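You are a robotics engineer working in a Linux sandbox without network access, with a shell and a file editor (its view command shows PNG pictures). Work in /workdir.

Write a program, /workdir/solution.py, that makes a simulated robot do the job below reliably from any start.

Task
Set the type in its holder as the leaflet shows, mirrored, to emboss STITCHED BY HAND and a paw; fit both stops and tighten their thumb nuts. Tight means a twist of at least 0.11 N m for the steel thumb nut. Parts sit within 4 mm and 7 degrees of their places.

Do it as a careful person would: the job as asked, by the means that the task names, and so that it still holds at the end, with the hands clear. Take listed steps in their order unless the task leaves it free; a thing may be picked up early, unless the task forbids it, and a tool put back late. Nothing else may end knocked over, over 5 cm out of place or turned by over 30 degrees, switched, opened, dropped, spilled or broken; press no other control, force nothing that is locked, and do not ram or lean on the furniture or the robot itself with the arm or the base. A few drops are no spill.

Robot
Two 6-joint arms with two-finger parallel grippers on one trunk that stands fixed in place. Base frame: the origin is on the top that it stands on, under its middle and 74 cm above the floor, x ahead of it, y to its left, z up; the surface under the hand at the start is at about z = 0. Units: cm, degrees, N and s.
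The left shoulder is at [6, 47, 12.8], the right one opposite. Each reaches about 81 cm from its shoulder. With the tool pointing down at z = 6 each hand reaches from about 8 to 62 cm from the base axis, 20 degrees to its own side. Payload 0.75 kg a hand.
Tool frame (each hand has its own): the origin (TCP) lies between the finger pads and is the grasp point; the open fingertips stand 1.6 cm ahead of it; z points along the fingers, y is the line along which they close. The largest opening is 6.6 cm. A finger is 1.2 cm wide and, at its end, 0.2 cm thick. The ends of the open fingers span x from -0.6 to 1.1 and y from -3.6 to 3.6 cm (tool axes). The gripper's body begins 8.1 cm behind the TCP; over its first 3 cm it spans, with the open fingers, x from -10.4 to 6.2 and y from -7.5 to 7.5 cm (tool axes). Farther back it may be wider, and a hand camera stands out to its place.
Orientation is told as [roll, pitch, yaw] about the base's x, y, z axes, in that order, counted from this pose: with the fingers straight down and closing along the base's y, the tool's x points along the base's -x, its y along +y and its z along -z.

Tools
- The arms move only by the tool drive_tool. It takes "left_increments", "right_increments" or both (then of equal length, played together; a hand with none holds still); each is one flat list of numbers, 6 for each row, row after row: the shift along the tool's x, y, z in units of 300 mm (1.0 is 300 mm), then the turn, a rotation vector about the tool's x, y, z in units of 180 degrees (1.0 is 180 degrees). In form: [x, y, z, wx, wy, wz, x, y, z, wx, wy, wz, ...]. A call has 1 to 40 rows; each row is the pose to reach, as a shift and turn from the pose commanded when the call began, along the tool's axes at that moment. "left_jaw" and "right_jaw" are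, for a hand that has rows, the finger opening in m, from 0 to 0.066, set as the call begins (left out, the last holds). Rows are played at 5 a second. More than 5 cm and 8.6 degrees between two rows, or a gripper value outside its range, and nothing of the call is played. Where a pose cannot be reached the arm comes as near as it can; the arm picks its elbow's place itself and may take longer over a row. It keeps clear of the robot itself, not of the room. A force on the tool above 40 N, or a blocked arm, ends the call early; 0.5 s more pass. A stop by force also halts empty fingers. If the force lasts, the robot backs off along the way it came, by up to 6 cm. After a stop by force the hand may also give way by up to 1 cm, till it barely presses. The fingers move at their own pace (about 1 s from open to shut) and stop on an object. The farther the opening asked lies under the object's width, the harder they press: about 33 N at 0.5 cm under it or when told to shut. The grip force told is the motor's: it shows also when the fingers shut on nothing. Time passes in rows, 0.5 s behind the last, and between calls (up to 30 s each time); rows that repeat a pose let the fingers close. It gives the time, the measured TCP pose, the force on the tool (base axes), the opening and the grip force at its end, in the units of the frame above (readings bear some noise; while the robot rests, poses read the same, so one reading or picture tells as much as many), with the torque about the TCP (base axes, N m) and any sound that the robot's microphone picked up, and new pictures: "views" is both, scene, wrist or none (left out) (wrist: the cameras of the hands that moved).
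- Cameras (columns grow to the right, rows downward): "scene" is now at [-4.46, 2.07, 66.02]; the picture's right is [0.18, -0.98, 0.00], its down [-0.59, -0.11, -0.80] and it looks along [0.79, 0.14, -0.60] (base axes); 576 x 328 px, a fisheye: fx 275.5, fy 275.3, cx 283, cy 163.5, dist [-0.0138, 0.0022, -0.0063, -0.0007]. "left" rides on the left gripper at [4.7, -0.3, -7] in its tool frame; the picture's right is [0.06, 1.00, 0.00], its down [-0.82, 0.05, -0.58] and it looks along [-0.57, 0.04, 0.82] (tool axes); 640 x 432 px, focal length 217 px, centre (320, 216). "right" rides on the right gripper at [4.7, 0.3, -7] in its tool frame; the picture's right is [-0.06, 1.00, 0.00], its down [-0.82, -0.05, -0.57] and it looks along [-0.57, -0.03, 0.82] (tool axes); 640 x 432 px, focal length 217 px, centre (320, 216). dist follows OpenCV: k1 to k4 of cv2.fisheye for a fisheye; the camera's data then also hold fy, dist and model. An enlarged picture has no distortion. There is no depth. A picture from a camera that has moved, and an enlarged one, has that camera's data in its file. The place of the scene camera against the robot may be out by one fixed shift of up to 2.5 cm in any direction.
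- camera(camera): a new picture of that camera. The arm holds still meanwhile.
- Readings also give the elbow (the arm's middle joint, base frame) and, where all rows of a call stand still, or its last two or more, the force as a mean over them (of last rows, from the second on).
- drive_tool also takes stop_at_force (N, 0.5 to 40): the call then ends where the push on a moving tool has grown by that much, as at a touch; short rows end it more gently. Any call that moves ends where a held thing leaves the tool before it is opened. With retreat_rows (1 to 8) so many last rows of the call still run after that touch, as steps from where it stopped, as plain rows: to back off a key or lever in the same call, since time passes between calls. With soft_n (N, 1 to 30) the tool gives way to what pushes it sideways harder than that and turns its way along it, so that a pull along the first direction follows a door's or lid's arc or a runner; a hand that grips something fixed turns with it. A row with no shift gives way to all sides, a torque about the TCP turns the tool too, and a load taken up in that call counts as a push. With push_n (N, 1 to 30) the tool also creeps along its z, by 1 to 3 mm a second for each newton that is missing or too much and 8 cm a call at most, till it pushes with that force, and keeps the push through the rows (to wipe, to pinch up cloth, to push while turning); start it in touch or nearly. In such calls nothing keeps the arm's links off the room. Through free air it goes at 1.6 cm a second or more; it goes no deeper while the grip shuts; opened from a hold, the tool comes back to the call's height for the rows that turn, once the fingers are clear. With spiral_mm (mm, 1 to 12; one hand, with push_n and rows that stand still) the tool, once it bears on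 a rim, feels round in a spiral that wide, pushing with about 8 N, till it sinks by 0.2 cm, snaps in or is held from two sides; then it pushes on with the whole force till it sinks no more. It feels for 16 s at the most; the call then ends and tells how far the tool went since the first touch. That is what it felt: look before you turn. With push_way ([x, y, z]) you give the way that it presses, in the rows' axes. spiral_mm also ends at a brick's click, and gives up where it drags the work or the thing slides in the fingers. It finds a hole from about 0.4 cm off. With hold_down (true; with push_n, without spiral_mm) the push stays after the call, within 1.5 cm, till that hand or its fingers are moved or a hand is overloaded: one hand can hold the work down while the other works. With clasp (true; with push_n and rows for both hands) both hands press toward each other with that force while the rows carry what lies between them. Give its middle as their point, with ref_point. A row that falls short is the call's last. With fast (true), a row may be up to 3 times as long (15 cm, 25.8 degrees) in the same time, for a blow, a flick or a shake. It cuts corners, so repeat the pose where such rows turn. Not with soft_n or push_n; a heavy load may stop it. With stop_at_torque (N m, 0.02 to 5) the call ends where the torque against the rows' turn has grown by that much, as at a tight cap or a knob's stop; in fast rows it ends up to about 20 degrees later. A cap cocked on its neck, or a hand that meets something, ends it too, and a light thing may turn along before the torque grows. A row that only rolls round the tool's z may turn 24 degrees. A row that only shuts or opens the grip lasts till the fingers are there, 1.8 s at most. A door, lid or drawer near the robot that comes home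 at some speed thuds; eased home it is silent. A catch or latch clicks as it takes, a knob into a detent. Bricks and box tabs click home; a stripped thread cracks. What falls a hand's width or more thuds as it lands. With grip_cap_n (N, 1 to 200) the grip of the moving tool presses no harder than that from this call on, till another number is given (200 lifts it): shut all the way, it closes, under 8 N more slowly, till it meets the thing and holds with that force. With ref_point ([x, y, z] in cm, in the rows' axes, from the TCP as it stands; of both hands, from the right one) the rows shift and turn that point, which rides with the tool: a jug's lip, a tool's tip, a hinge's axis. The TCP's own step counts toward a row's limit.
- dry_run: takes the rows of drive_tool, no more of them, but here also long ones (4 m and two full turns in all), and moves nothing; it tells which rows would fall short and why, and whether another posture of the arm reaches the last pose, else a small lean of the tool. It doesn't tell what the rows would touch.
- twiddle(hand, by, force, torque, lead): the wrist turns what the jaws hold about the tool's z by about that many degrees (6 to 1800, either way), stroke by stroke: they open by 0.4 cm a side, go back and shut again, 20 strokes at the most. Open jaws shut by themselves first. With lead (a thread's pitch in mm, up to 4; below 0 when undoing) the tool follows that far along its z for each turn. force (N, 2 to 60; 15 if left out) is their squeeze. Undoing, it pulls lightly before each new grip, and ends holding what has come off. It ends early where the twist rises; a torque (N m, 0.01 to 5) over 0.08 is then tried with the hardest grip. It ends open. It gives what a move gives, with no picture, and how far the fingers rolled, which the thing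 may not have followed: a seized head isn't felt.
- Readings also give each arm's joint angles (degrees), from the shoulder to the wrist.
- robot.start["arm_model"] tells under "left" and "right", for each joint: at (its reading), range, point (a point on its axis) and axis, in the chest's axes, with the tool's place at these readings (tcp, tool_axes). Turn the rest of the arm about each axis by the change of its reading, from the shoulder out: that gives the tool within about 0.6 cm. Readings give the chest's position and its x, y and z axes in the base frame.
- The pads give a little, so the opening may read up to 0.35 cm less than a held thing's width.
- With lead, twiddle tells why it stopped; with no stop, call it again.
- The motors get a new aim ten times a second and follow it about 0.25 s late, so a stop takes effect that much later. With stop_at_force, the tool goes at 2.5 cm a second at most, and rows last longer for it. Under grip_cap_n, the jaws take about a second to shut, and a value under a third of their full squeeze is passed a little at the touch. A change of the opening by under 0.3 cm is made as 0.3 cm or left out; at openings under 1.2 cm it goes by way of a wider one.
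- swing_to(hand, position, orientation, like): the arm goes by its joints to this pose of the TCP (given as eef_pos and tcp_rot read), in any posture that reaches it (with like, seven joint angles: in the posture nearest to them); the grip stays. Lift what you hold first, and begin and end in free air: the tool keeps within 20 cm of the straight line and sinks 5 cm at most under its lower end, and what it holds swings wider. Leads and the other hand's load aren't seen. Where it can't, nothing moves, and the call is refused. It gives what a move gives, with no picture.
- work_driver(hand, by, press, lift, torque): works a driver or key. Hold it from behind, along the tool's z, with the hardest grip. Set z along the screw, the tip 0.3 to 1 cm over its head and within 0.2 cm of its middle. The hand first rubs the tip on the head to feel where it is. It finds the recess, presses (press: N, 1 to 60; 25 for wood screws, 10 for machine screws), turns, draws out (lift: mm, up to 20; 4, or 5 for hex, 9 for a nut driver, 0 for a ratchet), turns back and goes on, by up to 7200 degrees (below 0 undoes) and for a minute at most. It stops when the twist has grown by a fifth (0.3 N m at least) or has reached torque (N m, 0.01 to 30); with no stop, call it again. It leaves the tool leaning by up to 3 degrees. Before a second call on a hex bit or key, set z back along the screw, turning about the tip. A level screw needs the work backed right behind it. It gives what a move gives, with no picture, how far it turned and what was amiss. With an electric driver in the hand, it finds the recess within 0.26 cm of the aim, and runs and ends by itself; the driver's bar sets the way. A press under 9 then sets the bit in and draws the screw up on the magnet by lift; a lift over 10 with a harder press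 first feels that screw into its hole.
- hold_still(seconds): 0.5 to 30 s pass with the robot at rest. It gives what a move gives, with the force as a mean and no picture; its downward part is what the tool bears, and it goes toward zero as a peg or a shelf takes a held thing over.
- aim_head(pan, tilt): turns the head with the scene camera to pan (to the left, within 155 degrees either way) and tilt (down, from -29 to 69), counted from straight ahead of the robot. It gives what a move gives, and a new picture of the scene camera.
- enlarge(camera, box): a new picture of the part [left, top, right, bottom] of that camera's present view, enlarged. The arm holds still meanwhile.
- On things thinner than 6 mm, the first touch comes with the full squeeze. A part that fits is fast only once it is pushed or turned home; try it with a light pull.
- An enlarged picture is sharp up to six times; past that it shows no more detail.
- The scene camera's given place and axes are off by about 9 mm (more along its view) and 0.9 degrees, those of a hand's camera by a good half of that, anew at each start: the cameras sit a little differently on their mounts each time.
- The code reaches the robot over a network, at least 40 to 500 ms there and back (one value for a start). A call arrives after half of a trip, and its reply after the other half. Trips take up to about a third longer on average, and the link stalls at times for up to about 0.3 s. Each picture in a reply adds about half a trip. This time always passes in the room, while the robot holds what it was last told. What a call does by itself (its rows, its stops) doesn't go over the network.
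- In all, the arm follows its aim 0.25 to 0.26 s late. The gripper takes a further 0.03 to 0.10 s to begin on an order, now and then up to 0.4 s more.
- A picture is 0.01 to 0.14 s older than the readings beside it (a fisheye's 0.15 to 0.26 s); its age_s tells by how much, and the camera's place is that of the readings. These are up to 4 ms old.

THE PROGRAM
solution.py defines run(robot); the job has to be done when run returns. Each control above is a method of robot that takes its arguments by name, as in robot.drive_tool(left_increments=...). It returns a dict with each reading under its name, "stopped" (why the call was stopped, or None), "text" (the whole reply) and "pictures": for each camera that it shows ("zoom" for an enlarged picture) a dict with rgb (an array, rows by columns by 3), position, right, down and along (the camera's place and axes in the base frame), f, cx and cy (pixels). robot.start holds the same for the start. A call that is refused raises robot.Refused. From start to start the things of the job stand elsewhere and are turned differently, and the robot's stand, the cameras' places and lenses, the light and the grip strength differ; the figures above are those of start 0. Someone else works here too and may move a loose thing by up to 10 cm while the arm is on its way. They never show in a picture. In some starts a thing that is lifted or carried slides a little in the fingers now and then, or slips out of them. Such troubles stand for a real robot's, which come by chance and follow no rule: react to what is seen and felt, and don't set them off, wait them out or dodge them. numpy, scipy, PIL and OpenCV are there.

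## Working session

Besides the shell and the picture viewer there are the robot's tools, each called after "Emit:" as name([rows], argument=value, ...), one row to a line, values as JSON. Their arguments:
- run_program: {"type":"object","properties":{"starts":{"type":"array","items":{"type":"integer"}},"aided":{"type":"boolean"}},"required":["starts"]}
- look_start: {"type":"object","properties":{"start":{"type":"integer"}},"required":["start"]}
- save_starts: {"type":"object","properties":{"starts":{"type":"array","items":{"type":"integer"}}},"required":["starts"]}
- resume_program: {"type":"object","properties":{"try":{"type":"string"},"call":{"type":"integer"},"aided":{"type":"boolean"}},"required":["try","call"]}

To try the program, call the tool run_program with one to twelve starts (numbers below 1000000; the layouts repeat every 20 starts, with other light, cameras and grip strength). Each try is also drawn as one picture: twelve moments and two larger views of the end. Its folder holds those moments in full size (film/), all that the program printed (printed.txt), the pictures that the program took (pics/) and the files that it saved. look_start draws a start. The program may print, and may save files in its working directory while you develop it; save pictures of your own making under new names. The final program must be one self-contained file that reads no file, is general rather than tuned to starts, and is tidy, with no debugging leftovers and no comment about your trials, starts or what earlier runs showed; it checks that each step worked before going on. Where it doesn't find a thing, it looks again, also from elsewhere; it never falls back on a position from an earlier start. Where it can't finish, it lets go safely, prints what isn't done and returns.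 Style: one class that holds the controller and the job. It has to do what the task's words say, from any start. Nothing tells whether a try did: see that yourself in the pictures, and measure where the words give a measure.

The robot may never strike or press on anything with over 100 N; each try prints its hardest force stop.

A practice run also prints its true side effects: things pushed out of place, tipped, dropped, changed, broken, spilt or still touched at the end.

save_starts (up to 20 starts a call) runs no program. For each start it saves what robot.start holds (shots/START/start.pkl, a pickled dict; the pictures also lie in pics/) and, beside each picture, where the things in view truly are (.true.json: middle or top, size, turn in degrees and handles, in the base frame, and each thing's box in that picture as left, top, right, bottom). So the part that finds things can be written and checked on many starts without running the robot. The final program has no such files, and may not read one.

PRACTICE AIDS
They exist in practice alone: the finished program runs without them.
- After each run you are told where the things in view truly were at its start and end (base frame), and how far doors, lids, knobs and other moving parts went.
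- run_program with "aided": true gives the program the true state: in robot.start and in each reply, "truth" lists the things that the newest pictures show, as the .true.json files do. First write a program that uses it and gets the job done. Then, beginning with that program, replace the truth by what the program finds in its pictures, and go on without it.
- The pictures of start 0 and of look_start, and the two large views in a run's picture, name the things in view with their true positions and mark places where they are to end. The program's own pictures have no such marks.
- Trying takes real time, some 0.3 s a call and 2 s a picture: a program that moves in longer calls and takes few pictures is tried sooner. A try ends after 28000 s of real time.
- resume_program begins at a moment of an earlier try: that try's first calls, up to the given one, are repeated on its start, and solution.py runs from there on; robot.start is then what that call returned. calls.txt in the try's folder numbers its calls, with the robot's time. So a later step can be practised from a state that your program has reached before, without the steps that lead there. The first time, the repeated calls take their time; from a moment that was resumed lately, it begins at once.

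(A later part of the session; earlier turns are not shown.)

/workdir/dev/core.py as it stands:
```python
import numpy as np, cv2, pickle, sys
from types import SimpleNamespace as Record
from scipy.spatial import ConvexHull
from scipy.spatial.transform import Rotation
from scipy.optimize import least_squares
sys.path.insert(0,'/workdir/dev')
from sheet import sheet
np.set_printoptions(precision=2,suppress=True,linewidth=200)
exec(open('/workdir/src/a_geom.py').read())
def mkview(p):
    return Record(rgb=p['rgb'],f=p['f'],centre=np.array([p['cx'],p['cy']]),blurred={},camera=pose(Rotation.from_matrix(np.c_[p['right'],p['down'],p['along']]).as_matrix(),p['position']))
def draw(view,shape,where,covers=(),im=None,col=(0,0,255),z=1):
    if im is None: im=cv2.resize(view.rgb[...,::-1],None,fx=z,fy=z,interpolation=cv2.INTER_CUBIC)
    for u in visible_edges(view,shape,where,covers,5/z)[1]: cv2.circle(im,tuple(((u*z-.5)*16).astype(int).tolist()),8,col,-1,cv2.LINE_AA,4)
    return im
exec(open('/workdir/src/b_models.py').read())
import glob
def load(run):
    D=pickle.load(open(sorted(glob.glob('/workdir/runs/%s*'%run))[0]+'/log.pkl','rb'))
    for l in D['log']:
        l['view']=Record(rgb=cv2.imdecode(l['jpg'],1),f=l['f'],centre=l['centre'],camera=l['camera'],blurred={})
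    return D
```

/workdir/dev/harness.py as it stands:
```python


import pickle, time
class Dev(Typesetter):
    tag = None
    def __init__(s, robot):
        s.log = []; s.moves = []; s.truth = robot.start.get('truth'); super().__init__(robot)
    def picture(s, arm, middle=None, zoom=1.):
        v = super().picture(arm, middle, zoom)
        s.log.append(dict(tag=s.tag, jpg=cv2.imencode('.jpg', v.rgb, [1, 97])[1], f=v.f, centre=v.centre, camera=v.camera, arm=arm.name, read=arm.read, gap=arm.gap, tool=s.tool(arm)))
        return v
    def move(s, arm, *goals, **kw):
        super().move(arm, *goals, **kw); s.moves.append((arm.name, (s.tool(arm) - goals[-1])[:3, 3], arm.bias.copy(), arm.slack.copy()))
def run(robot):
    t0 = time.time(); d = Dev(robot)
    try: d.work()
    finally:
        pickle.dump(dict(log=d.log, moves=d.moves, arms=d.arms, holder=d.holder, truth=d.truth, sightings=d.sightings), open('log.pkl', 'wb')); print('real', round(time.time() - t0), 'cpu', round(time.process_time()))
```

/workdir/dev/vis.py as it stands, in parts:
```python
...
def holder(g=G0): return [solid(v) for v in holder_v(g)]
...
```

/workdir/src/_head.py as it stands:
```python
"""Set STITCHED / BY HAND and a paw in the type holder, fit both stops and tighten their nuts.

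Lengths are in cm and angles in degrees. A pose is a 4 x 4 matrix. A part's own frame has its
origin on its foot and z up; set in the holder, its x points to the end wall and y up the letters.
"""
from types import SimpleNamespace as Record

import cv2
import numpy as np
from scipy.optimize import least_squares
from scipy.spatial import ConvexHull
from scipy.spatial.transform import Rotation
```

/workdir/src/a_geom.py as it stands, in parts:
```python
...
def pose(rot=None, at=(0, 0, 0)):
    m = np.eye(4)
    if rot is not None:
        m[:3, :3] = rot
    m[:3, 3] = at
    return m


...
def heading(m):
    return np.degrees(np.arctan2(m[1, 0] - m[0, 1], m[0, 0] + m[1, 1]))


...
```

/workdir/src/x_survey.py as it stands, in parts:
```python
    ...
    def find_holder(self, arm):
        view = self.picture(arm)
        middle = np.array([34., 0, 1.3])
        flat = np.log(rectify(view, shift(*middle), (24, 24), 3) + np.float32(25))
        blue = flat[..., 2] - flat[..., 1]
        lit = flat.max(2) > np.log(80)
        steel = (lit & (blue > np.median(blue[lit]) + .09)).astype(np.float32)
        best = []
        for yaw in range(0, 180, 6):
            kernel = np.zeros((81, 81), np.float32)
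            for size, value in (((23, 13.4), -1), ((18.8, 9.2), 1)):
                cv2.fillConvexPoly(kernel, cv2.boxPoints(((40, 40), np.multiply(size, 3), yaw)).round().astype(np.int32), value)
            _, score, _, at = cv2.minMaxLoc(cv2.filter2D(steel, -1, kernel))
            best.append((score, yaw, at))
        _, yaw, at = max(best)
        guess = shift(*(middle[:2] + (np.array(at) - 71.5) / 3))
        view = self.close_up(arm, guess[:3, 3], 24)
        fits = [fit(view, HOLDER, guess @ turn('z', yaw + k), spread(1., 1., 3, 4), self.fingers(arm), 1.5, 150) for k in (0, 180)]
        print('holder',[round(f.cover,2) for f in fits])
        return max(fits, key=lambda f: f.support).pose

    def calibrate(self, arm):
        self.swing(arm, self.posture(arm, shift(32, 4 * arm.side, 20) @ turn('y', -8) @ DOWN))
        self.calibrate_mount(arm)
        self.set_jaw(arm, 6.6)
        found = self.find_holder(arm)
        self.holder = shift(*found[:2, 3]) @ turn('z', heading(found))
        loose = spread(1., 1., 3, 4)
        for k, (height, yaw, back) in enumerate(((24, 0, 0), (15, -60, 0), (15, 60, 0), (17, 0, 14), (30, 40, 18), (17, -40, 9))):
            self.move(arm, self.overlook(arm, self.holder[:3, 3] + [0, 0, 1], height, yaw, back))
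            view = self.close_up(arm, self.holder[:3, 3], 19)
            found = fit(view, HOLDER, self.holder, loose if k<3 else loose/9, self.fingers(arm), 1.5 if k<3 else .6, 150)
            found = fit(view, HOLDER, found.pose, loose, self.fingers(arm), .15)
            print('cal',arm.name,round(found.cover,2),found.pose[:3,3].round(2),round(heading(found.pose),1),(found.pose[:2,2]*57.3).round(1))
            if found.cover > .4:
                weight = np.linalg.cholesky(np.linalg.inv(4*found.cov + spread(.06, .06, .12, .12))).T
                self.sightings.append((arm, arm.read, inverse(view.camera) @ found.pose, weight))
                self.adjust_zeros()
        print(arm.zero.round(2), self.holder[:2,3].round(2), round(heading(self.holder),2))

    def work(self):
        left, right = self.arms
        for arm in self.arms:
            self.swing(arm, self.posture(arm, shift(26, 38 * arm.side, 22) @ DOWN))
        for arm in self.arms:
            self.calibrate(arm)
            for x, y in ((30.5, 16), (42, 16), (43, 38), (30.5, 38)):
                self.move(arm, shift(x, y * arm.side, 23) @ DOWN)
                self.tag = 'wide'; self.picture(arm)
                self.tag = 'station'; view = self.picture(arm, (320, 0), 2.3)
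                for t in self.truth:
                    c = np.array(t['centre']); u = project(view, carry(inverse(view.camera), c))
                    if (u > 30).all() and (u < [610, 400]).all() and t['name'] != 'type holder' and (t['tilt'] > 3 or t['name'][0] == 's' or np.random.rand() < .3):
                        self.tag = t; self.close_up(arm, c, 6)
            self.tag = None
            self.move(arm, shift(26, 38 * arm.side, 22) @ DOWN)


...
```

```bash
cd /workdir; cat src/c_arm.py
```

```text
JOINTS = [0, 1, 3, 4, 5, 6]


class Typesetter:
    """The controller of both arms, what their cameras have seen, and the job."""

    def __init__(self, robot):
        self.robot = robot
        self.arms = [self.make_arm('left', 1), self.make_arm('right', -1)]
        self.take(robot.start)
        self.holder = None
        self.sightings = []

    # ------------------------------------------------------------ kinematics

    def make_arm(self, name, side):
        start = self.robot.start
        spec, picture = start['arm_model'][name], start['pictures'][name]
        chest = np.array(start['chest position'])
        axes = np.array(spec['axis'])[JOINTS]
        camera = Rotation.from_matrix(np.c_[picture['right'], picture['down'], picture['along']])
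        return Record(
            name=name, side=side, rest=np.array(spec['at'])[JOINTS],
            limits=np.array(spec['range'])[JOINTS].T,
            points=np.array(spec['point'])[JOINTS] + chest,
            axes=axes / np.linalg.norm(axes, axis=1)[:, None],
            tool=pose(Rotation.from_matrix(np.transpose(spec['tool_axes'])).as_matrix(),
                      spec['tcp'] + chest),
            lens=Record(f=picture['f'], centre=np.array([picture['cx'], picture['cy']]),
                        size=np.array(picture['rgb'].shape[1::-1])),
            mount=inverse(self.read_pose(start, name)) @ pose(camera.as_matrix(), picture['position']),
            zero=np.zeros(6), way=np.ones(6), bias=np.zeros(6), slack=np.ones(6),
            aim=None, in_step=False, jaw=6.6)

    @staticmethod
    def read_pose(reply, name):
        rot = Rotation.from_euler('xyz', reply[name + '_tcp_rot'], degrees=True).as_matrix()
        return pose(rot, reply[name + '_eef_pos']) @ DOWN

    @staticmethod
    def forward(arm, angles):
        """The tool's pose at these joint angles, and its motion for a degree of each joint."""
        chain, axes, points = np.eye(4), [], []
        for axis, point, angle in zip(arm.axes, arm.points, np.radians(angles - arm.rest)):
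            axes.append(chain[:3, :3] @ axis)
            points.append(carry(chain, point))
            rot = cv2.Rodrigues(axis * angle)[0]
            chain = chain @ pose(rot, point - rot @ point)
        tool = chain @ arm.tool
        return tool, np.radians(np.c_[np.cross(axes, tool[:3, 3] - points), axes].T)

    def solve(self, arm, goal, angles):
        """Joint angles near the given ones that bring the tool to the goal, or None."""
        for _ in range(25):
            tool, motion = self.forward(arm, angles)
            miss = np.r_[goal[:3, 3] - tool[:3, 3], untwist(goal @ inverse(tool))[3:]]
            if np.abs(miss).max() < 2e-4:
                return angles
            step = np.linalg.lstsq(motion, miss, rcond=1e-9)[0]
            angles = angles + step * min(1, 20 / np.abs(step).max())
        return None

    def posture(self, arm, goal):
        """The elbow-up joint angles for a pose, well inside the joints' ranges, or None."""
        wrist = carry(goal, (0, 0, -20)) - arm.points[1]
        if not 15 < np.linalg.norm(wrist) < 60.2:
            return None
        waist = -arm.side * np.degrees(np.arctan2(wrist[1], wrist[0]))
        roll = waist + arm.side * heading(goal @ DOWN)
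        angles = self.solve(arm, goal, np.array([waist, 10, 90, 0, 80, roll]))
        if angles is None:
            return None
        angles[5] = (angles[5] + 180) % 360 - 180
        inside = (angles - arm.zero > arm.limits[0] + 5) & (angles - arm.zero < arm.limits[1] - 5)
        return angles if inside.all() and angles[4] > 15 else None

    def take(self, reply):
        """Note where a reply says that the arms are."""
        for arm in self.arms:
            rounded = np.array(reply[arm.name + '_joint angles'])[JOINTS]
            exact = self.solve(arm, self.read_pose(reply, arm.name), rounded)
            arm.read = exact if exact is not None and np.abs(exact - rounded).max() < .5 else rounded
            arm.gap = reply[arm.name + '_finger_gap']
        return reply

    def tool(self, arm):
        return self.forward(arm, arm.read + arm.zero)[0]

    # ------------------------------------------------------------ motion

    def lag(self, arm, angles):
        """How far each joint rests from its command: sag under gravity, and friction's dead band."""
        tool = self.forward(arm, angles)[0]
        out = np.linalg.norm((carry(tool, (0, 0, -15)) - arm.points[1])[:2])
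        sag = np.array([0, .029 * out, .3, 0, 0, 0])
        band = np.array([.18, .3 + .018 * out, .48, .2, .32, .2])
        return sag + arm.bias - arm.way * band * arm.slack

    def swing(self, arm, angles):
        """Go through free air by an absolute command, after which the commanded pose is known."""
        aim = angles - arm.zero
        goal = self.forward(arm, aim)[0] @ DOWN
        self.take(self.robot.swing_to(
            hand=arm.name, position=goal[:3, 3].tolist(), like=np.insert(aim, 2, 0).tolist(),
            orientation=Rotation.from_matrix(goal[:3, :3]).as_euler('xyz', degrees=True).tolist()))
        arm.aim, arm.in_step, arm.bias = aim, True, np.zeros(6)

    def line(self, arm, angles, goal, pace):
        """Joint angles, row by row, that ease the tool along a straight line to the goal."""
        end = self.posture(arm, goal)
        if end is None:
            raise Setback('a pose is out of reach')
        start = self.forward(arm, angles)[0]
        length = max(np.linalg.norm(goal[:3, 3] - start[:3, 3]) / pace,
                     np.abs(end - angles).max() / (2 * pace + 2))
        count = int(np.ceil(length + min(length, 1)))
        steps = np.minimum(np.minimum(np.arange(count) + 1, count - np.arange(count)), 2)
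        path = []
        for part in np.cumsum(steps)[:-1] / steps.sum():
            guess = angles + part * (end - angles)
            between = self.forward(arm, guess)[0]
            between[:3, 3] = start[:3, 3] + part * (goal[:3, 3] - start[:3, 3])
            exact = self.solve(arm, between, guess)
            path.append(guess if exact is None else exact)
        return path + [end]

    def move(self, arm, *goals, pace=3.8, jaw=None, touching=False):
        """Lead the tool through these poses, commanding each joint across its dead band."""
        first = last = arm.read + arm.zero
        path = [first]
        for goal in goals:
            path += self.line(arm, path[-1], goal, pace)
        aims = [arm.aim]
        for angles in path[1:]:
            turning = np.abs(angles - last) > .04
            arm.way = np.where(turning, np.sign(angles - last), arm.way)
            last = np.where(turning, angles, last)
            aim = angles - arm.zero - self.lag(arm, angles)
            row = untwist(inverse(self.forward(arm, aims[-1])[0]) @ self.forward(arm, aim)[0])
            pieces = int(max(np.linalg.norm(row[:3]) / 4.8, np.linalg.norm(row[3:]) / .145)) + 1
            aims += list(np.linspace(aims[-1], aim, pieces + 1)[1:])
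        self.play(arm, aims[1:], jaw)
        if not touching:
            miss = np.clip(arm.read + arm.zero - path[-1], -.6, .6) * (np.abs(path[-1] - first) > .25)
            arm.bias += .5 * miss
            arm.slack = np.clip(arm.slack - .1 * miss * arm.way, .6, 1.5)

    def play(self, arm, aims, jaw=None, **options):
        """Send joint commands as rows of the tool."""
        if jaw is not None:
            arm.jaw = jaw
        for k in range(0, len(aims), 40):
            origin = inverse(self.forward(arm, arm.aim)[0])
            rows = [untwist(origin @ self.forward(arm, aim)[0]) / np.repeat([30, np.pi], 3)
                    for aim in aims[k:k + 40]]
            reply = self.take(self.robot.drive_tool(**options, **{
                arm.name + '_increments': np.ravel(rows).tolist(), arm.name + '_jaw': arm.jaw / 100}))
            arm.aim = aims[k:k + 40][-1]
            if reply['stopped']:
                arm.aim, arm.in_step = arm.read.copy(), False
                raise Setback('the %s arm was stopped: %s' % (arm.name, reply['stopped']))

    def set_jaw(self, arm, opening, **options):
        self.play(arm, [arm.aim], opening, **options)

    def settle(self, arm, goal, tolerance, tries=2):
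        """Move again while the tool rests farther than this from its goal."""
        for _ in range(tries):
            if np.linalg.norm((self.tool(arm) - goal)[:3, 3]) > tolerance:
                self.move(arm, goal)

    # ------------------------------------------------------------ pictures

    def camera(self, arm):
        return self.tool(arm) @ arm.mount

    def picture(self, arm, middle=None, zoom=1.):
        """A picture of the hand's camera, enlarged round a pixel if one is given."""
        if middle is None or zoom < 1.15:
            taken = self.robot.camera(camera=arm.name)['pictures'][arm.name]
        else:
            half = arm.lens.size / 2 / min(zoom, 6)
            middle = np.clip(middle, half, arm.lens.size - half)
            taken = self.robot.enlarge(
                camera=arm.name, box=[int(round(v)) for v in (*(middle - half), *(middle + half))])
            taken = taken['pictures']['zoom']
        return Record(rgb=taken['rgb'], f=taken['f'], centre=np.array([taken['cx'], taken['cy']]),
                      camera=self.camera(arm), arm=arm, blurred={})

    def close_up(self, arm, point, span):
        """A picture that shows about `span` cm round a point."""
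        local = carry(inverse(self.camera(arm)), point)
        pixels = span * arm.lens.f * np.linalg.norm(local) / local[2] ** 2
        return self.picture(arm, project(arm.lens, local), arm.lens.size[1] / pixels)

    def overlook(self, arm, point, height, yaw=0., back=0.):
        """A reachable tool pose whose camera sees the point from this height, clear of the fingers."""
        inward = (arm.points[1] - point) * [1, 1, 0]
        inward /= np.linalg.norm(inward)
        for extra in range(0, 30, 3):
            eye = point + [0, 0, height] + (back + extra) * inward
            hand = turn('z', yaw) @ DOWN
            ray, want = hand[:3, :3] @ [-.17, 0, .985], (point - eye) / np.linalg.norm(point - eye)
            hand = twist(np.r_[0, 0, 0, np.cross(ray, want)]) @ hand
            hand[:3, 3] = eye - hand[:3, :3] @ arm.mount[:3, 3]
            if self.posture(arm, hand) is not None and self.clearance(arm, hand, 6.6) > 1.5:
                return hand
        raise Setback('there is no way to look at %s' % np.round(point))

    # ------------------------------------------------------------ calibration

    def calibrate_mount(self, arm):
        """Find where the camera truly sits on the hand from the outlines of the fingers."""
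        prior = np.diag([.5, .5, .7, .01, .01, .01]) ** 2
        hand = inverse(arm.mount)
        lever = np.eye(6)
        lever[:3, :3] = lever[3:, 3:] = arm.mount[:3, :3]
        lever[:3, 3:] = np.cross(arm.mount[:3, 3], arm.mount[:3, :3].T).T
        prior = lever @ prior @ lever.T
        for jaw, zoom, reach in ((6.6, 1, 1.2), (6.6, 2, .3), (4.2, 3, .2), (2.2, 3, .2), (3.2, 2, .1)):
            if jaw != arm.jaw:
                self.set_jaw(arm, jaw)
                self.take(self.robot.hold_still(seconds=.5))
            view = self.picture(arm, (320, 216), zoom)
            view.camera = np.eye(4)
            view.rgb = np.minimum(view.rgb, 110)
            found = fit(view, finger_model(arm.gap), hand, prior, reach=reach, tries=80)
            hand, prior = found.pose, 1.5 * found.cov
        arm.mount = inverse(hand)

    def adjust_zeros(self):
        """Find the joints' zero errors that best explain all sightings of the holder."""
        def misses(x):
            zeros, holder = {'left': x[:6], 'right': x[6:12]}, shift(*x[12:14]) @ turn('z', x[14])
            out = [x[:12] / 2]
            for arm, read, seen, weight in self.sightings:
                camera = self.forward(arm, read + zeros[arm.name])[0] @ arm.mount
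                out.append(weight @ untwist(inverse(camera @ seen) @ holder))
            return np.concatenate(out)

        x = np.r_[self.arms[0].zero, self.arms[1].zero, self.holder[:2, 3], heading(self.holder)]
        result = least_squares(misses, x, loss='soft_l1', f_scale=2, max_nfev=12)
        self.arms[0].zero, self.arms[1].zero = result.x[:6], result.x[6:12]
        self.holder = shift(*result.x[12:14]) @ turn('z', result.x[14])
```

```bash
cd /workdir; python - <<'E'
s=open('src/x_survey.py').read()
s=s.replace("            print('cal',arm.name,round(found.cover,2),found.pose[:3,3].round(2),round(heading(found.pose),1),(found.pose[:2,2]*57.3).round(1))\n","")
s=s.replace("        print('holder',[round(f.cover,2) for f in fits])\n","")
s=s.replace("        print(arm.zero.round(2), self.holder[:2,3].round(2), round(heading(self.holder),2))\n","")
s=s.replace(" and (t['tilt'] > 3 or t['name'][0] == 's' or np.random.rand() < .3)","")
open('src/x_survey.py','w').write(s)
E
cat src/_head.py src/a_geom.py src/b_models.py src/c_arm.py src/x_survey.py dev/harness.py > solution.py
cd dev; python - <<'E'
from core import *
D=load('010_start3')
for t in D['truth'][:4]: print(t)
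print([t['name'] for t in D['truth']])
E
```

```text
{'name': 'type holder', 'centre': [36.6, -7.7, 1.4], 'size': [18.8, 9.2, 2.7], 'yaw': 105.0, 'tilt': 0, 'foot_top_z': [0.0, 2.7]}
{'name': 'letter s block', 'centre': [45.7, -39.1, 2.0], 'size': [1.5, 2.0, 2.3], 'yaw': -74.0, 'tilt': 0, 'foot_top_z': [0.8, 3.1]}
{'name': 'letter t block', 'centre': [42.5, 12.1, 2.0], 'size': [1.5, 2.0, 2.3], 'yaw': -166.0, 'tilt': 0, 'foot_top_z': [0.8, 3.1]}
{'name': 'letter i block', 'centre': [30.2, -26.2, 2.0], 'size': [1.0, 2.0, 2.3], 'yaw': 21.0, 'tilt': 0, 'foot_top_z': [0.8, 3.1]}
['type holder', 'letter s block', 'letter t block', 'letter i block', 'letter t block', 'letter c block', 'letter h block', 'letter e block', 'letter d block', 'letter b block', 'letter y block', 'space block', 'letter h block', 'letter a block', 'letter n block', 'letter d block']
```

Emit:
run_program(starts=[20,21,22,24,25,26,27,28,29], aided=true)

```text
start 20: the program ran to its end; ended at 150 s after 106 calls; force stops 0; side effects: none; picture: runs/011_start20/film.png
truly, at the start (base frame, cm): type holder middle [29.8, -0.7, 1.4], turned 101.0 degrees; letter s block middle [34.5, -14.0, 0.8], turned 178.0 degrees; letter t block middle [39.0, 25.1, 2.0], turned 68.0 degrees; letter i block middle [28.7, -15.3, 1.2], turned 133.0 degrees; letter t block middle [38.8, 13.9, 2.0], turned 48.0 degrees; letter c block middle [44.7, 26.2, 2.0], turned 18.0 degrees; letter h block middle [42.8, -44.1, 0.8], turned 165.0 degrees; letter e block middle [30.1, 26.6, 2.0], turned -56.0 degrees; letter d block middle [46.7, -31.2, 1.0], turned -76.0 degrees; letter b block middle [29.9, -31.6, 2.0], turned 157.0 degrees; letter y block middle [29.7, 32.1, 2.0], turned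 -15.0 degrees; space block middle [26.2, 37.9, 1.7], turned 124.0 degrees; letter h block middle [36.2, -33.1, 2.0], turned 8.0 degrees; letter a block middle [42.9, -37.0, 2.0], turned 82.0 degrees; letter n block middle [27.9, 18.6, 2.0], turned -162.0 degrees; letter d block middle [47.0, -26.6, 1.0], turned 99.0 degrees
truly, at the end (base frame, cm): type holder middle [29.8, -0.7, 1.4], turned 101.0 degrees; letter s block middle [34.5, -14.0, 0.8], turned 178.0 degrees; letter t block middle [39.0, 25.1, 2.0], turned 68.0 degrees; letter i block middle [28.7, -15.3, 1.2], turned 133.0 degrees; letter t block middle [38.8, 13.9, 2.0], turned 48.0 degrees; letter c block middle [44.7, 26.2, 2.0], turned 18.0 degrees; letter h block middle [42.8, -44.1, 0.8], turned 165.0 degrees; letter e block middle [30.1, 26.6, 2.0], turned -56.0 degrees; letter d block middle [46.7, -31.2, 1.0], turned -76.0 degrees; letter b block middle [29.9, -31.6, 2.0], turned 157.0 degrees; letter y block middle [29.7, 32.1, 2.0], turned -15.0 degrees; space block middle [26.2, 37.9, 1.7], turned 124.0 degrees; letter h block middle [36.2, -33.1, 2.0], turned 8.0 degrees; letter a block middle [42.9, -37.0, 2.0], turned 82.0 degrees; letter n block middle [27.9, 18.6, 2.0], turned -162.0 degrees; letter d block middle [47.0, -26.6, 1.0], turned 99.0 degrees
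real 117 cpu 5

start 21: the program ran to its end; ended at 97 s after 101 calls; force stops 0; side effects: none; picture: runs/011_start21/film.png
truly, at the start (base frame, cm): type holder middle [34.5, 7.9, 1.4], turned -177.0 degrees; letter s block middle [42.8, -25.6, 2.0], turned -51.0 degrees; letter t block middle [30.2, 35.2, 2.0], turned -87.0 degrees; letter i block middle [42.9, -17.3, 2.0], turned 84.0 degrees; letter t block middle [31.5, 44.0, 0.8], turned -17.0 degrees; letter c block middle [36.2, 36.7, 2.0], turned -153.0 degrees; letter h block middle [47.3, -38.5, 0.8], turned 7.0 degrees; letter e block middle [27.7, 29.8, 2.0], turned 107.0 degrees; letter d block middle [29.2, -36.9, 2.0], turned -6.0 degrees; letter b block middle [31.4, -9.5, 0.7], turned -166.0 degrees; letter y block middle [34.2, 18.0, 2.0], turned 146.0 degrees; space block middle [47.5, 35.5, 0.4], turned -130.0 degrees; letter h block middle [32.6, -31.7, 2.0], turned 62.0 degrees; letter a block middle [30.1, -19.4, 2.0], turned -165.0 degrees; letter n block middle [27.1, 17.7, 2.0], turned 124.0 degrees; letter d block middle [26.0, -15.2, 2.0], turned -16.0 degrees
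truly, at the end (base frame, cm): type holder middle [34.5, 7.9, 1.4], turned -177.0 degrees; letter s block middle [42.8, -25.6, 2.0], turned -51.0 degrees; letter t block middle [30.2, 35.2, 2.0], turned -87.0 degrees; letter t block middle [31.5, 44.0, 0.8], turned -17.0 degrees; letter c block middle [36.2, 36.7, 2.0], turned -153.0 degrees; letter h block middle [47.3, -38.5, 0.8], turned 7.0 degrees; letter e block middle [27.7, 29.8, 2.0], turned 107.0 degrees; letter d block middle [29.2, -36.9, 2.0], turned -6.0 degrees; letter b block middle [31.4, -9.5, 0.7], turned -166.0 degrees; letter y block middle [34.2, 18.0, 2.0], turned 146.0 degrees; space block middle [47.5, 35.5, 0.4], turned -130.0 degrees; letter h block middle [32.6, -31.7, 2.0], turned 62.0 degrees; letter a block middle [30.1, -19.4, 2.0], turned -165.0 degrees; letter n block middle [27.1, 17.7, 2.0], turned 124.0 degrees; letter d block middle [26.0, -15.2, 2.0], turned -16.0 degrees; paw block middle [47.3, 22.0, 0.8], turned 105.0 degrees
real 99 cpu 5

start 22: the program ran to its end; ended at 101 s after 106 calls; force stops 0; side effects: none; picture: runs/011_start22/film.png
truly, at the start (base frame, cm): type holder middle [31.1, 3.1, 1.4], turned 9.0 degrees; letter s block middle [47.0, -20.5, 1.0], turned 77.0 degrees; letter t block middle [48.5, 21.8, 1.0], turned 109.0 degrees; letter i block middle [33.8, -40.8, 2.0], turned -102.0 degrees; letter t block middle [39.2, 25.9, 2.0], turned 42.0 degrees; letter c block middle [30.7, 32.0, 2.0], turned -28.0 degrees; letter h block middle [31.2, -18.0, 2.0], turned 127.0 degrees; letter e block middle [30.6, 15.1, 2.0], turned 98.0 degrees; letter d block middle [43.9, -39.9, 2.0], turned -77.0 degrees; letter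 b block middle [40.2, -29.2, 2.0], turned -85.0 degrees; letter y block middle [44.5, 27.0, 2.0], turned -55.0 degrees; space block middle [27.2, 25.4, 1.7], turned -93.0 degrees; letter h block middle [44.4, -24.8, 2.0], turned 26.0 degrees; letter a block middle [30.1, -27.1, 2.0], turned 68.0 degrees; letter n block middle [45.0, 11.3, 2.0], turned 98.0 degrees; letter d block middle [36.1, -22.9, 2.0], turned 80.0 degrees
truly, at the end (base frame, cm): type holder middle [31.1, 3.1, 1.4], turned 9.0 degrees; letter s block middle [47.0, -20.5, 1.0], turned 77.0 degrees; letter t block middle [48.5, 21.8, 1.0], turned 109.0 degrees; letter i block middle [33.8, -40.8, 2.0], turned -102.0 degrees; letter t block middle [39.2, 25.9, 2.0], turned 42.0 degrees; letter c block middle [30.7, 32.0, 2.0], turned -28.0 degrees; letter h block middle [31.2, -18.0, 2.0], turned 127.0 degrees; letter e block middle [30.6, 15.1, 2.0], turned 98.0 degrees; letter d block middle [43.9, -39.9, 2.0], turned -77.0 degrees; letter b block middle [40.2, -29.2, 2.0], turned -85.0 degrees; letter y block middle [44.5, 27.0, 2.0], turned -55.0 degrees; space block middle [27.2, 25.4, 1.7], turned -93.0 degrees; letter h block middle [44.4, -24.8, 2.0], turned 26.0 degrees; letter a block middle [30.1, -27.1, 2.0], turned 68.0 degrees; letter n block middle [45.0, 11.3, 2.0], turned 98.0 degrees; letter d block middle [36.1, -22.9, 2.0], turned 80.0 degrees
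real 104 cpu 5

start 24: the program ran to its end; ended at 102 s after 106 calls; force stops 0; side effects: none; picture: runs/011_start24/film.png
truly, at the start (base frame, cm): type holder middle [32.5, -2.0, 1.4], turned -90.0 degrees; letter s block middle [27.3, -29.7, 2.0], turned -82.0 degrees; letter t block middle [26.8, 24.8, 2.0], turned 121.0 degrees; letter i block middle [38.7, -30.7, 2.0], turned 125.0 degrees; letter t block middle [29.9, 33.8, 2.0], turned -83.0 degrees; letter c block middle [27.8, 29.6, 2.0], turned 91.0 degrees; letter h block middle [37.7, -36.4, 2.0], turned -79.0 degrees; letter e block middle [44.6, 21.1, 2.0], turned -177.0 degrees; letter d block middle [30.2, -25.1, 2.0], turned 126.0 degrees; letter b block middle [47.0, -27.9, 0.7], turned 168.0 degrees; letter y block middle [35.1, 24.6, 2.0], turned -98.0 degrees; space block middle [43.8, 17.1, 1.7], turned -32.0 degrees; letter h block middle [29.0, -41.0, 2.0], turned -14.0 degrees; letter a block middle [37.5, -20.5, 2.0], turned -134.0 degrees; letter n block middle [30.4, 13.0, 2.0], turned 109.0 degrees; letter d block middle [36.0, -40.2, 2.0], turned 154.0 degrees
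truly, at the end (base frame, cm): type holder middle [32.5, -2.0, 1.4], turned -90.0 degrees; letter s block middle [27.3, -29.7, 2.0], turned -82.0 degrees; letter t block middle [26.8, 24.8, 2.0], turned 121.0 degrees; letter i block middle [38.7, -30.7, 2.0], turned 125.0 degrees; letter t block middle [29.9, 33.8, 2.0], turned -83.0 degrees; letter c block middle [27.8, 29.6, 2.0], turned 91.0 degrees; letter h block middle [37.7, -36.4, 2.0], turned -79.0 degrees; letter e block middle [44.6, 21.1, 2.0], turned -177.0 degrees; letter d block middle [30.2, -25.1, 2.0], turned 126.0 degrees; letter b block middle [47.0, -27.9, 0.7], turned 168.0 degrees; letter y block middle [35.1, 24.6, 2.0], turned -98.0 degrees; space block middle [43.8, 17.1, 1.7], turned -32.0 degrees; letter h block middle [29.0, -41.0, 2.0], turned -14.0 degrees; letter a block middle [37.5, -20.5, 2.0], turned -134.0 degrees; letter n block middle [30.4, 13.0, 2.0], turned 109.0 degrees; letter d block middle [36.0, -40.2, 2.0], turned 154.0 degrees
real 99 cpu 5

start 25: the program ran to its end; ended at 137 s after 103 calls; force stops 0; side effects: none; picture: runs/011_start25/film.png
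truly, at the start (base frame, cm): type holder middle [31.8, 0.1, 1.4], turned 39.0 degrees; letter s block middle [45.1, -29.5, 2.0], turned -90.0 degrees; letter t block middle [38.4, 13.3, 2.0], turned 171.0 degrees; letter i block middle [31.0, -36.8, 2.0], turned 49.0 degrees; letter t block middle [35.1, 36.1, 2.0], turned -99.0 degrees; letter c block middle [45.5, 14.4, 2.0], turned 40.0 degrees; letter h block middle [41.5, -24.8, 2.0], turned 117.0 degrees; letter e block middle [40.1, 22.0, 2.0], turned -122.0 degrees; letter d block middle [28.8, -43.4, 1.0], turned 20.0 degrees; letter b block middle [37.9, -19.3, 2.0], turned 150.0 degrees; letter y block middle [40.4, 28.0, 2.0], turned 164.0 degrees; space block middle [42.2, 36.0, 1.7], turned 97.0 degrees; letter h block middle [34.2, -33.3, 2.0], turned 101.0 degrees; letter a block middle [24.4, -13.8, 0.8], turned -65.0 degrees; letter n block middle [26.8, 36.5, 2.0], turned 96.0 degrees; letter d block middle [30.7, -23.9, 2.0], turned -63.0 degrees
truly, at the end (base frame, cm): type holder middle [31.8, 0.1, 1.4], turned 39.0 degrees; letter s block middle [45.1, -29.5, 2.0], turned -90.0 degrees; letter t block middle [38.4, 13.3, 2.0], turned 171.0 degrees; letter i block middle [31.0, -36.8, 2.0], turned 49.0 degrees; letter t block middle [35.1, 36.1, 2.0], turned -99.0 degrees; letter c block middle [45.5, 14.4, 2.0], turned 40.0 degrees; letter h block middle [41.5, -24.8, 2.0], turned 117.0 degrees; letter e block middle [40.1, 22.0, 2.0], turned -122.0 degrees; letter d block middle [28.8, -43.4, 1.0], turned 20.0 degrees; letter b block middle [37.9, -19.3, 2.0], turned 150.0 degrees; letter y block middle [40.4, 28.0, 2.0], turned 164.0 degrees; space block middle [42.2, 36.0, 1.7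], turned 97.0 degrees; letter h block middle [34.2, -33.3, 2.0], turned 101.0 degrees; letter a block middle [24.4, -13.8, 0.8], turned -65.0 degrees; letter n block middle [26.8, 36.5, 2.0], turned 96.0 degrees; letter d block middle [30.7, -23.9, 2.0], turned -63.0 degrees
real 110 cpu 5

start 26: the program ran to its end; ended at 127 s after 107 calls; force stops 0; side effects: none; picture: runs/011_start26/film.png
truly, at the start (base frame, cm): type holder middle [31.4, 0.8, 1.4], turned -13.0 degrees; letter s block middle [40.1, -15.0, 2.0], turned -61.0 degrees; letter t block middle [38.1, 16.3, 2.0], turned -94.0 degrees; letter i block middle [27.1, -26.9, 2.0], turned 158.0 degrees; letter t block middle [36.7, 36.9, 2.0], turned 122.0 degrees; letter c block middle [41.1, 12.1, 2.0], turned 130.0 degrees; letter h block middle [41.2, -25.9, 2.0], turned -34.0 degrees; letter e block middle [31.6, 32.7, 2.0], turned 163.0 degrees; letter d block middle [41.0, -38.5, 2.0], turned 110.0 degrees; letter b block middle [31.5, -32.1, 2.0], turned 125.0 degrees; letter y block middle [39.4, 32.7, 2.0], turned 11.0 degrees; space block middle [33.7, 12.4, 1.7], turned -132.0 degrees; letter h block middle [36.2, -42.5, 1.0], turned -172.0 degrees; letter a block middle [35.9, -36.1, 2.0], turned 140.0 degrees; letter n block middle [38.3, 26.9, 2.0], turned -176.0 degrees; letter d block middle [32.7, -15.6, 2.0], turned 137.0 degrees
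truly, at the end (base frame, cm): type holder middle [31.4, 0.8, 1.4], turned -13.0 degrees; letter s block middle [40.1, -15.0, 2.0], turned -61.0 degrees; letter t block middle [38.1, 16.3, 2.0], turned -94.0 degrees; letter i block middle [27.1, -26.9, 2.0], turned 158.0 degrees; letter t block middle [36.7, 36.9, 2.0], turned 122.0 degrees; letter c block middle [41.1, 12.1, 2.0], turned 130.0 degrees; letter h block middle [41.2, -25.9, 2.0], turned -34.0 degrees; letter e block middle [31.6, 32.7, 2.0], turned 163.0 degrees; letter d block middle [41.0, -38.5, 2.0], turned 110.0 degrees; letter b block middle [31.5, -32.1, 2.0], turned 125.0 degrees; letter y block middle [39.4, 32.7, 2.0], turned 11.0 degrees; space block middle [33.7, 12.4, 1.7], turned -132.0 degrees; letter h block middle [36.2, -42.5, 1.0], turned -172.0 degrees; letter a block middle [35.9, -36.1, 2.0], turned 140.0 degrees; letter n block middle [38.3, 26.9, 2.0], turned -176.0 degrees; letter d block middle [32.7, -15.6, 2.0], turned 137.0 degrees
real 113 cpu 5

start 27: the program ran to its end; ended at 110 s after 103 calls; force stops 0; side effects: none; picture: runs/011_start27/film.png
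truly, at the start (base frame, cm): type holder middle [37.4, -3.2, 1.4], turned -90.0 degrees; letter s block middle [45.7, -23.9, 2.0], turned -173.0 degrees; letter t block middle [28.5, 13.8, 2.0], turned 164.0 degrees; letter i block middle [41.9, -31.4, 2.0], turned -123.0 degrees; letter t block middle [26.8, 30.4, 2.0], turned -59.0 degrees; letter c block middle [45.4, 38.8, 0.8], turned -19.0 degrees; letter h block middle [31.6, -38.2, 2.0], turned -66.0 degrees; letter e block middle [31.7, 21.1, 2.0], turned 111.0 degrees; letter d block middle [38.2, -40.3, 2.0], turned 132.0 degrees; letter b block middle [34.8, -34.4, 2.0], turned 155.0 degrees; letter y block middle [35.9, 21.1, 2.0], turned 0.0 degrees; space block middle [32.6, 30.0, 1.7], turned -1.0 degrees; letter h block middle [26.6, -16.7, 2.0], turned -127.0 degrees; letter a block middle [37.6, -16.9, 2.0], turned -48.0 degrees; letter n block middle [27.6, 34.7, 2.0], turned -156.0 degrees; letter d block middle [29.7, -27.0, 2.0], turned -169.0 degrees
truly, at the end (base frame, cm): type holder middle [37.4, -3.2, 1.4], turned -90.0 degrees; letter s block middle [45.7, -23.9, 2.0], turned -173.0 degrees; letter t block middle [28.5, 13.8, 2.0], turned 164.0 degrees; letter i block middle [41.9, -31.4, 2.0], turned -123.0 degrees; letter t block middle [26.8, 30.4, 2.0], turned -59.0 degrees; letter c block middle [45.4, 38.8, 0.8], turned -19.0 degrees; letter h block middle [31.6, -38.2, 2.0], turned -66.0 degrees; letter e block middle [31.7, 21.1, 2.0], turned 111.0 degrees; letter d block middle [38.2, -40.3, 2.0], turned 132.0 degrees; letter b block middle [34.8, -34.4, 2.0], turned 155.0 degrees; letter y block middle [35.9, 21.1, 2.0], turned 0.0 degrees; space block middle [32.6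, 30.0, 1.7], turned -1.0 degrees; letter h block middle [26.6, -16.7, 2.0], turned -127.0 degrees; letter a block middle [37.6, -16.9, 2.0], turned -48.0 degrees; letter n block middle [27.6, 34.7, 2.0], turned -156.0 degrees; letter d block middle [29.7, -27.0, 2.0], turned -169.0 degrees
real 106 cpu 5

start 28: the program ran to its end; ended at 101 s after 103 calls; force stops 0; side effects: none; picture: runs/011_start28/film.png
truly, at the start (base frame, cm): type holder middle [34.8, 5.6, 1.4], turned -4.0 degrees; letter s block middle [40.4, -32.4, 2.0], turned 12.0 degrees; letter t block middle [41.2, 30.9, 2.0], turned -176.0 degrees; letter i block middle [33.4, -13.2, 0.5], turned -97.0 degrees; letter t block middle [40.4, 37.7, 2.0], turned 150.0 degrees; letter c block middle [34.5, 26.8, 2.0], turned -79.0 degrees; letter h block middle [28.3, -38.8, 2.0], turned 180.0 degrees; letter e block middle [26.1, 16.9, 2.0], turned -29.0 degrees; letter d block middle [36.8, -34.7, 2.0], turned -40.0 degrees; letter b block middle [29.5, -14.6, 0.7], turned 70.0 degrees; letter y block middle [38.9, 25.1, 2.0], turned 71.0 degrees; space block middle [29.6, 19.7, 1.7], turned 145.0 degrees; letter h block middle [49.0, -29.7, 1.0], turned -75.0 degrees; letter a block middle [43.7, -39.3, 2.0], turned -89.0 degrees; letter n block middle [29.9, 23.4, 2.0], turned -77.0 degrees; letter d block middle [39.7, -21.9, 2.0], turned -169.0 degrees
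truly, at the end (base frame, cm): type holder middle [34.8, 5.6, 1.4], turned -4.0 degrees; letter s block middle [40.4, -32.4, 2.0], turned 12.0 degrees; letter t block middle [41.2, 30.9, 2.0], turned -176.0 degrees; letter i block middle [33.4, -13.2, 0.5], turned -97.0 degrees; letter t block middle [40.4, 37.7, 2.0], turned 150.0 degrees; letter c block middle [34.5, 26.8, 2.0], turned -79.0 degrees; letter h block middle [28.3, -38.8, 2.0], turned 180.0 degrees; letter e block middle [26.1, 16.9, 2.0], turned -29.0 degrees; letter d block middle [36.8, -34.7, 2.0], turned -40.0 degrees; letter b block middle [29.5, -14.6, 0.7], turned 70.0 degrees; letter y block middle [38.9, 25.1, 2.0], turned 71.0 degrees; space block middle [29.6, 19.7, 1.7], turned 145.0 degrees; letter h block middle [49.0, -29.7, 1.0], turned -75.0 degrees; letter a block middle [43.7, -39.3, 2.0], turned -89.0 degrees; letter n block middle [29.9, 23.4, 2.0], turned -77.0 degrees; letter d block middle [39.7, -21.9, 2.0], turned -169.0 degrees
real 104 cpu 5

start 29: the program ran to its end; ended at 87 s after 107 calls; force stops 0; side effects: none; picture: runs/011_start29/film.png
truly, at the start (base frame, cm): type holder middle [36.6, -1.1, 1.4], turned -149.0 degrees; letter s block middle [45.3, -27.6, 2.0], turned -165.0 degrees; letter t block middle [35.2, 26.3, 2.0], turned -81.0 degrees; letter i block middle [41.8, -32.1, 2.0], turned 178.0 degrees; letter t block middle [26.7, 12.6, 2.0], turned 86.0 degrees; letter c block middle [41.2, 11.8, 2.0], turned -87.0 degrees; letter h block middle [39.3, -40.5, 2.0], turned -74.0 degrees; letter e block middle [47.4, 32.6, 0.7], turned 82.0 degrees; letter d block middle [40.1, -28.2, 2.0], turned 139.0 degrees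; letter b block middle [40.0, -19.0, 2.0], turned 87.0 degrees; letter y block middle [30.5, 17.5, 2.0], turned -17.0 degrees; space block middle [37.5, 12.9, 1.7], turned 171.0 degrees; letter h block middle [46.0, -32.8, 2.0], turned -18.0 degrees; letter a block middle [48.6, -39.2, 1.0], turned 67.0 degrees; letter n block middle [32.9, 9.7, 1.0], turned 14.0 degrees; letter d block middle [35.4, -14.8, 1.0], turned -170.0 degrees
truly, at the end (base frame, cm): type holder middle [36.6, -1.1, 1.4], turned -149.0 degrees; letter s block middle [45.3, -27.6, 2.0], turned -165.0 degrees; letter t block middle [35.2, 26.3, 2.0], turned -81.0 degrees; letter i block middle [41.8, -32.1, 2.0], turned 178.0 degrees; letter t block middle [26.7, 12.6, 2.0], turned 86.0 degrees; letter c block middle [41.2, 11.8, 2.0], turned -87.0 degrees; letter h block middle [39.3, -40.5, 2.0], turned -74.0 degrees; letter e block middle [47.4, 32.6, 0.7], turned 82.0 degrees; letter d block middle [40.1, -28.2, 2.0], turned 139.0 degrees; letter b block middle [40.0, -19.0, 2.0], turned 87.0 degrees; letter y block middle [30.5, 17.5, 2.0], turned -17.0 degrees; space block middle [37.5, 12.9, 1.7], turned 171.0 degrees; letter h block middle [46.0, -32.8, 2.0], turned -18.0 degrees; letter a block middle [48.6, -39.2, 1.0], turned 67.0 degrees; letter n block middle [32.9, 9.7, 1.0], turned 14.0 degrees; letter d block middle [35.4, -14.8, 1.0], turned -170.0 degrees
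real 90 cpu 5
```

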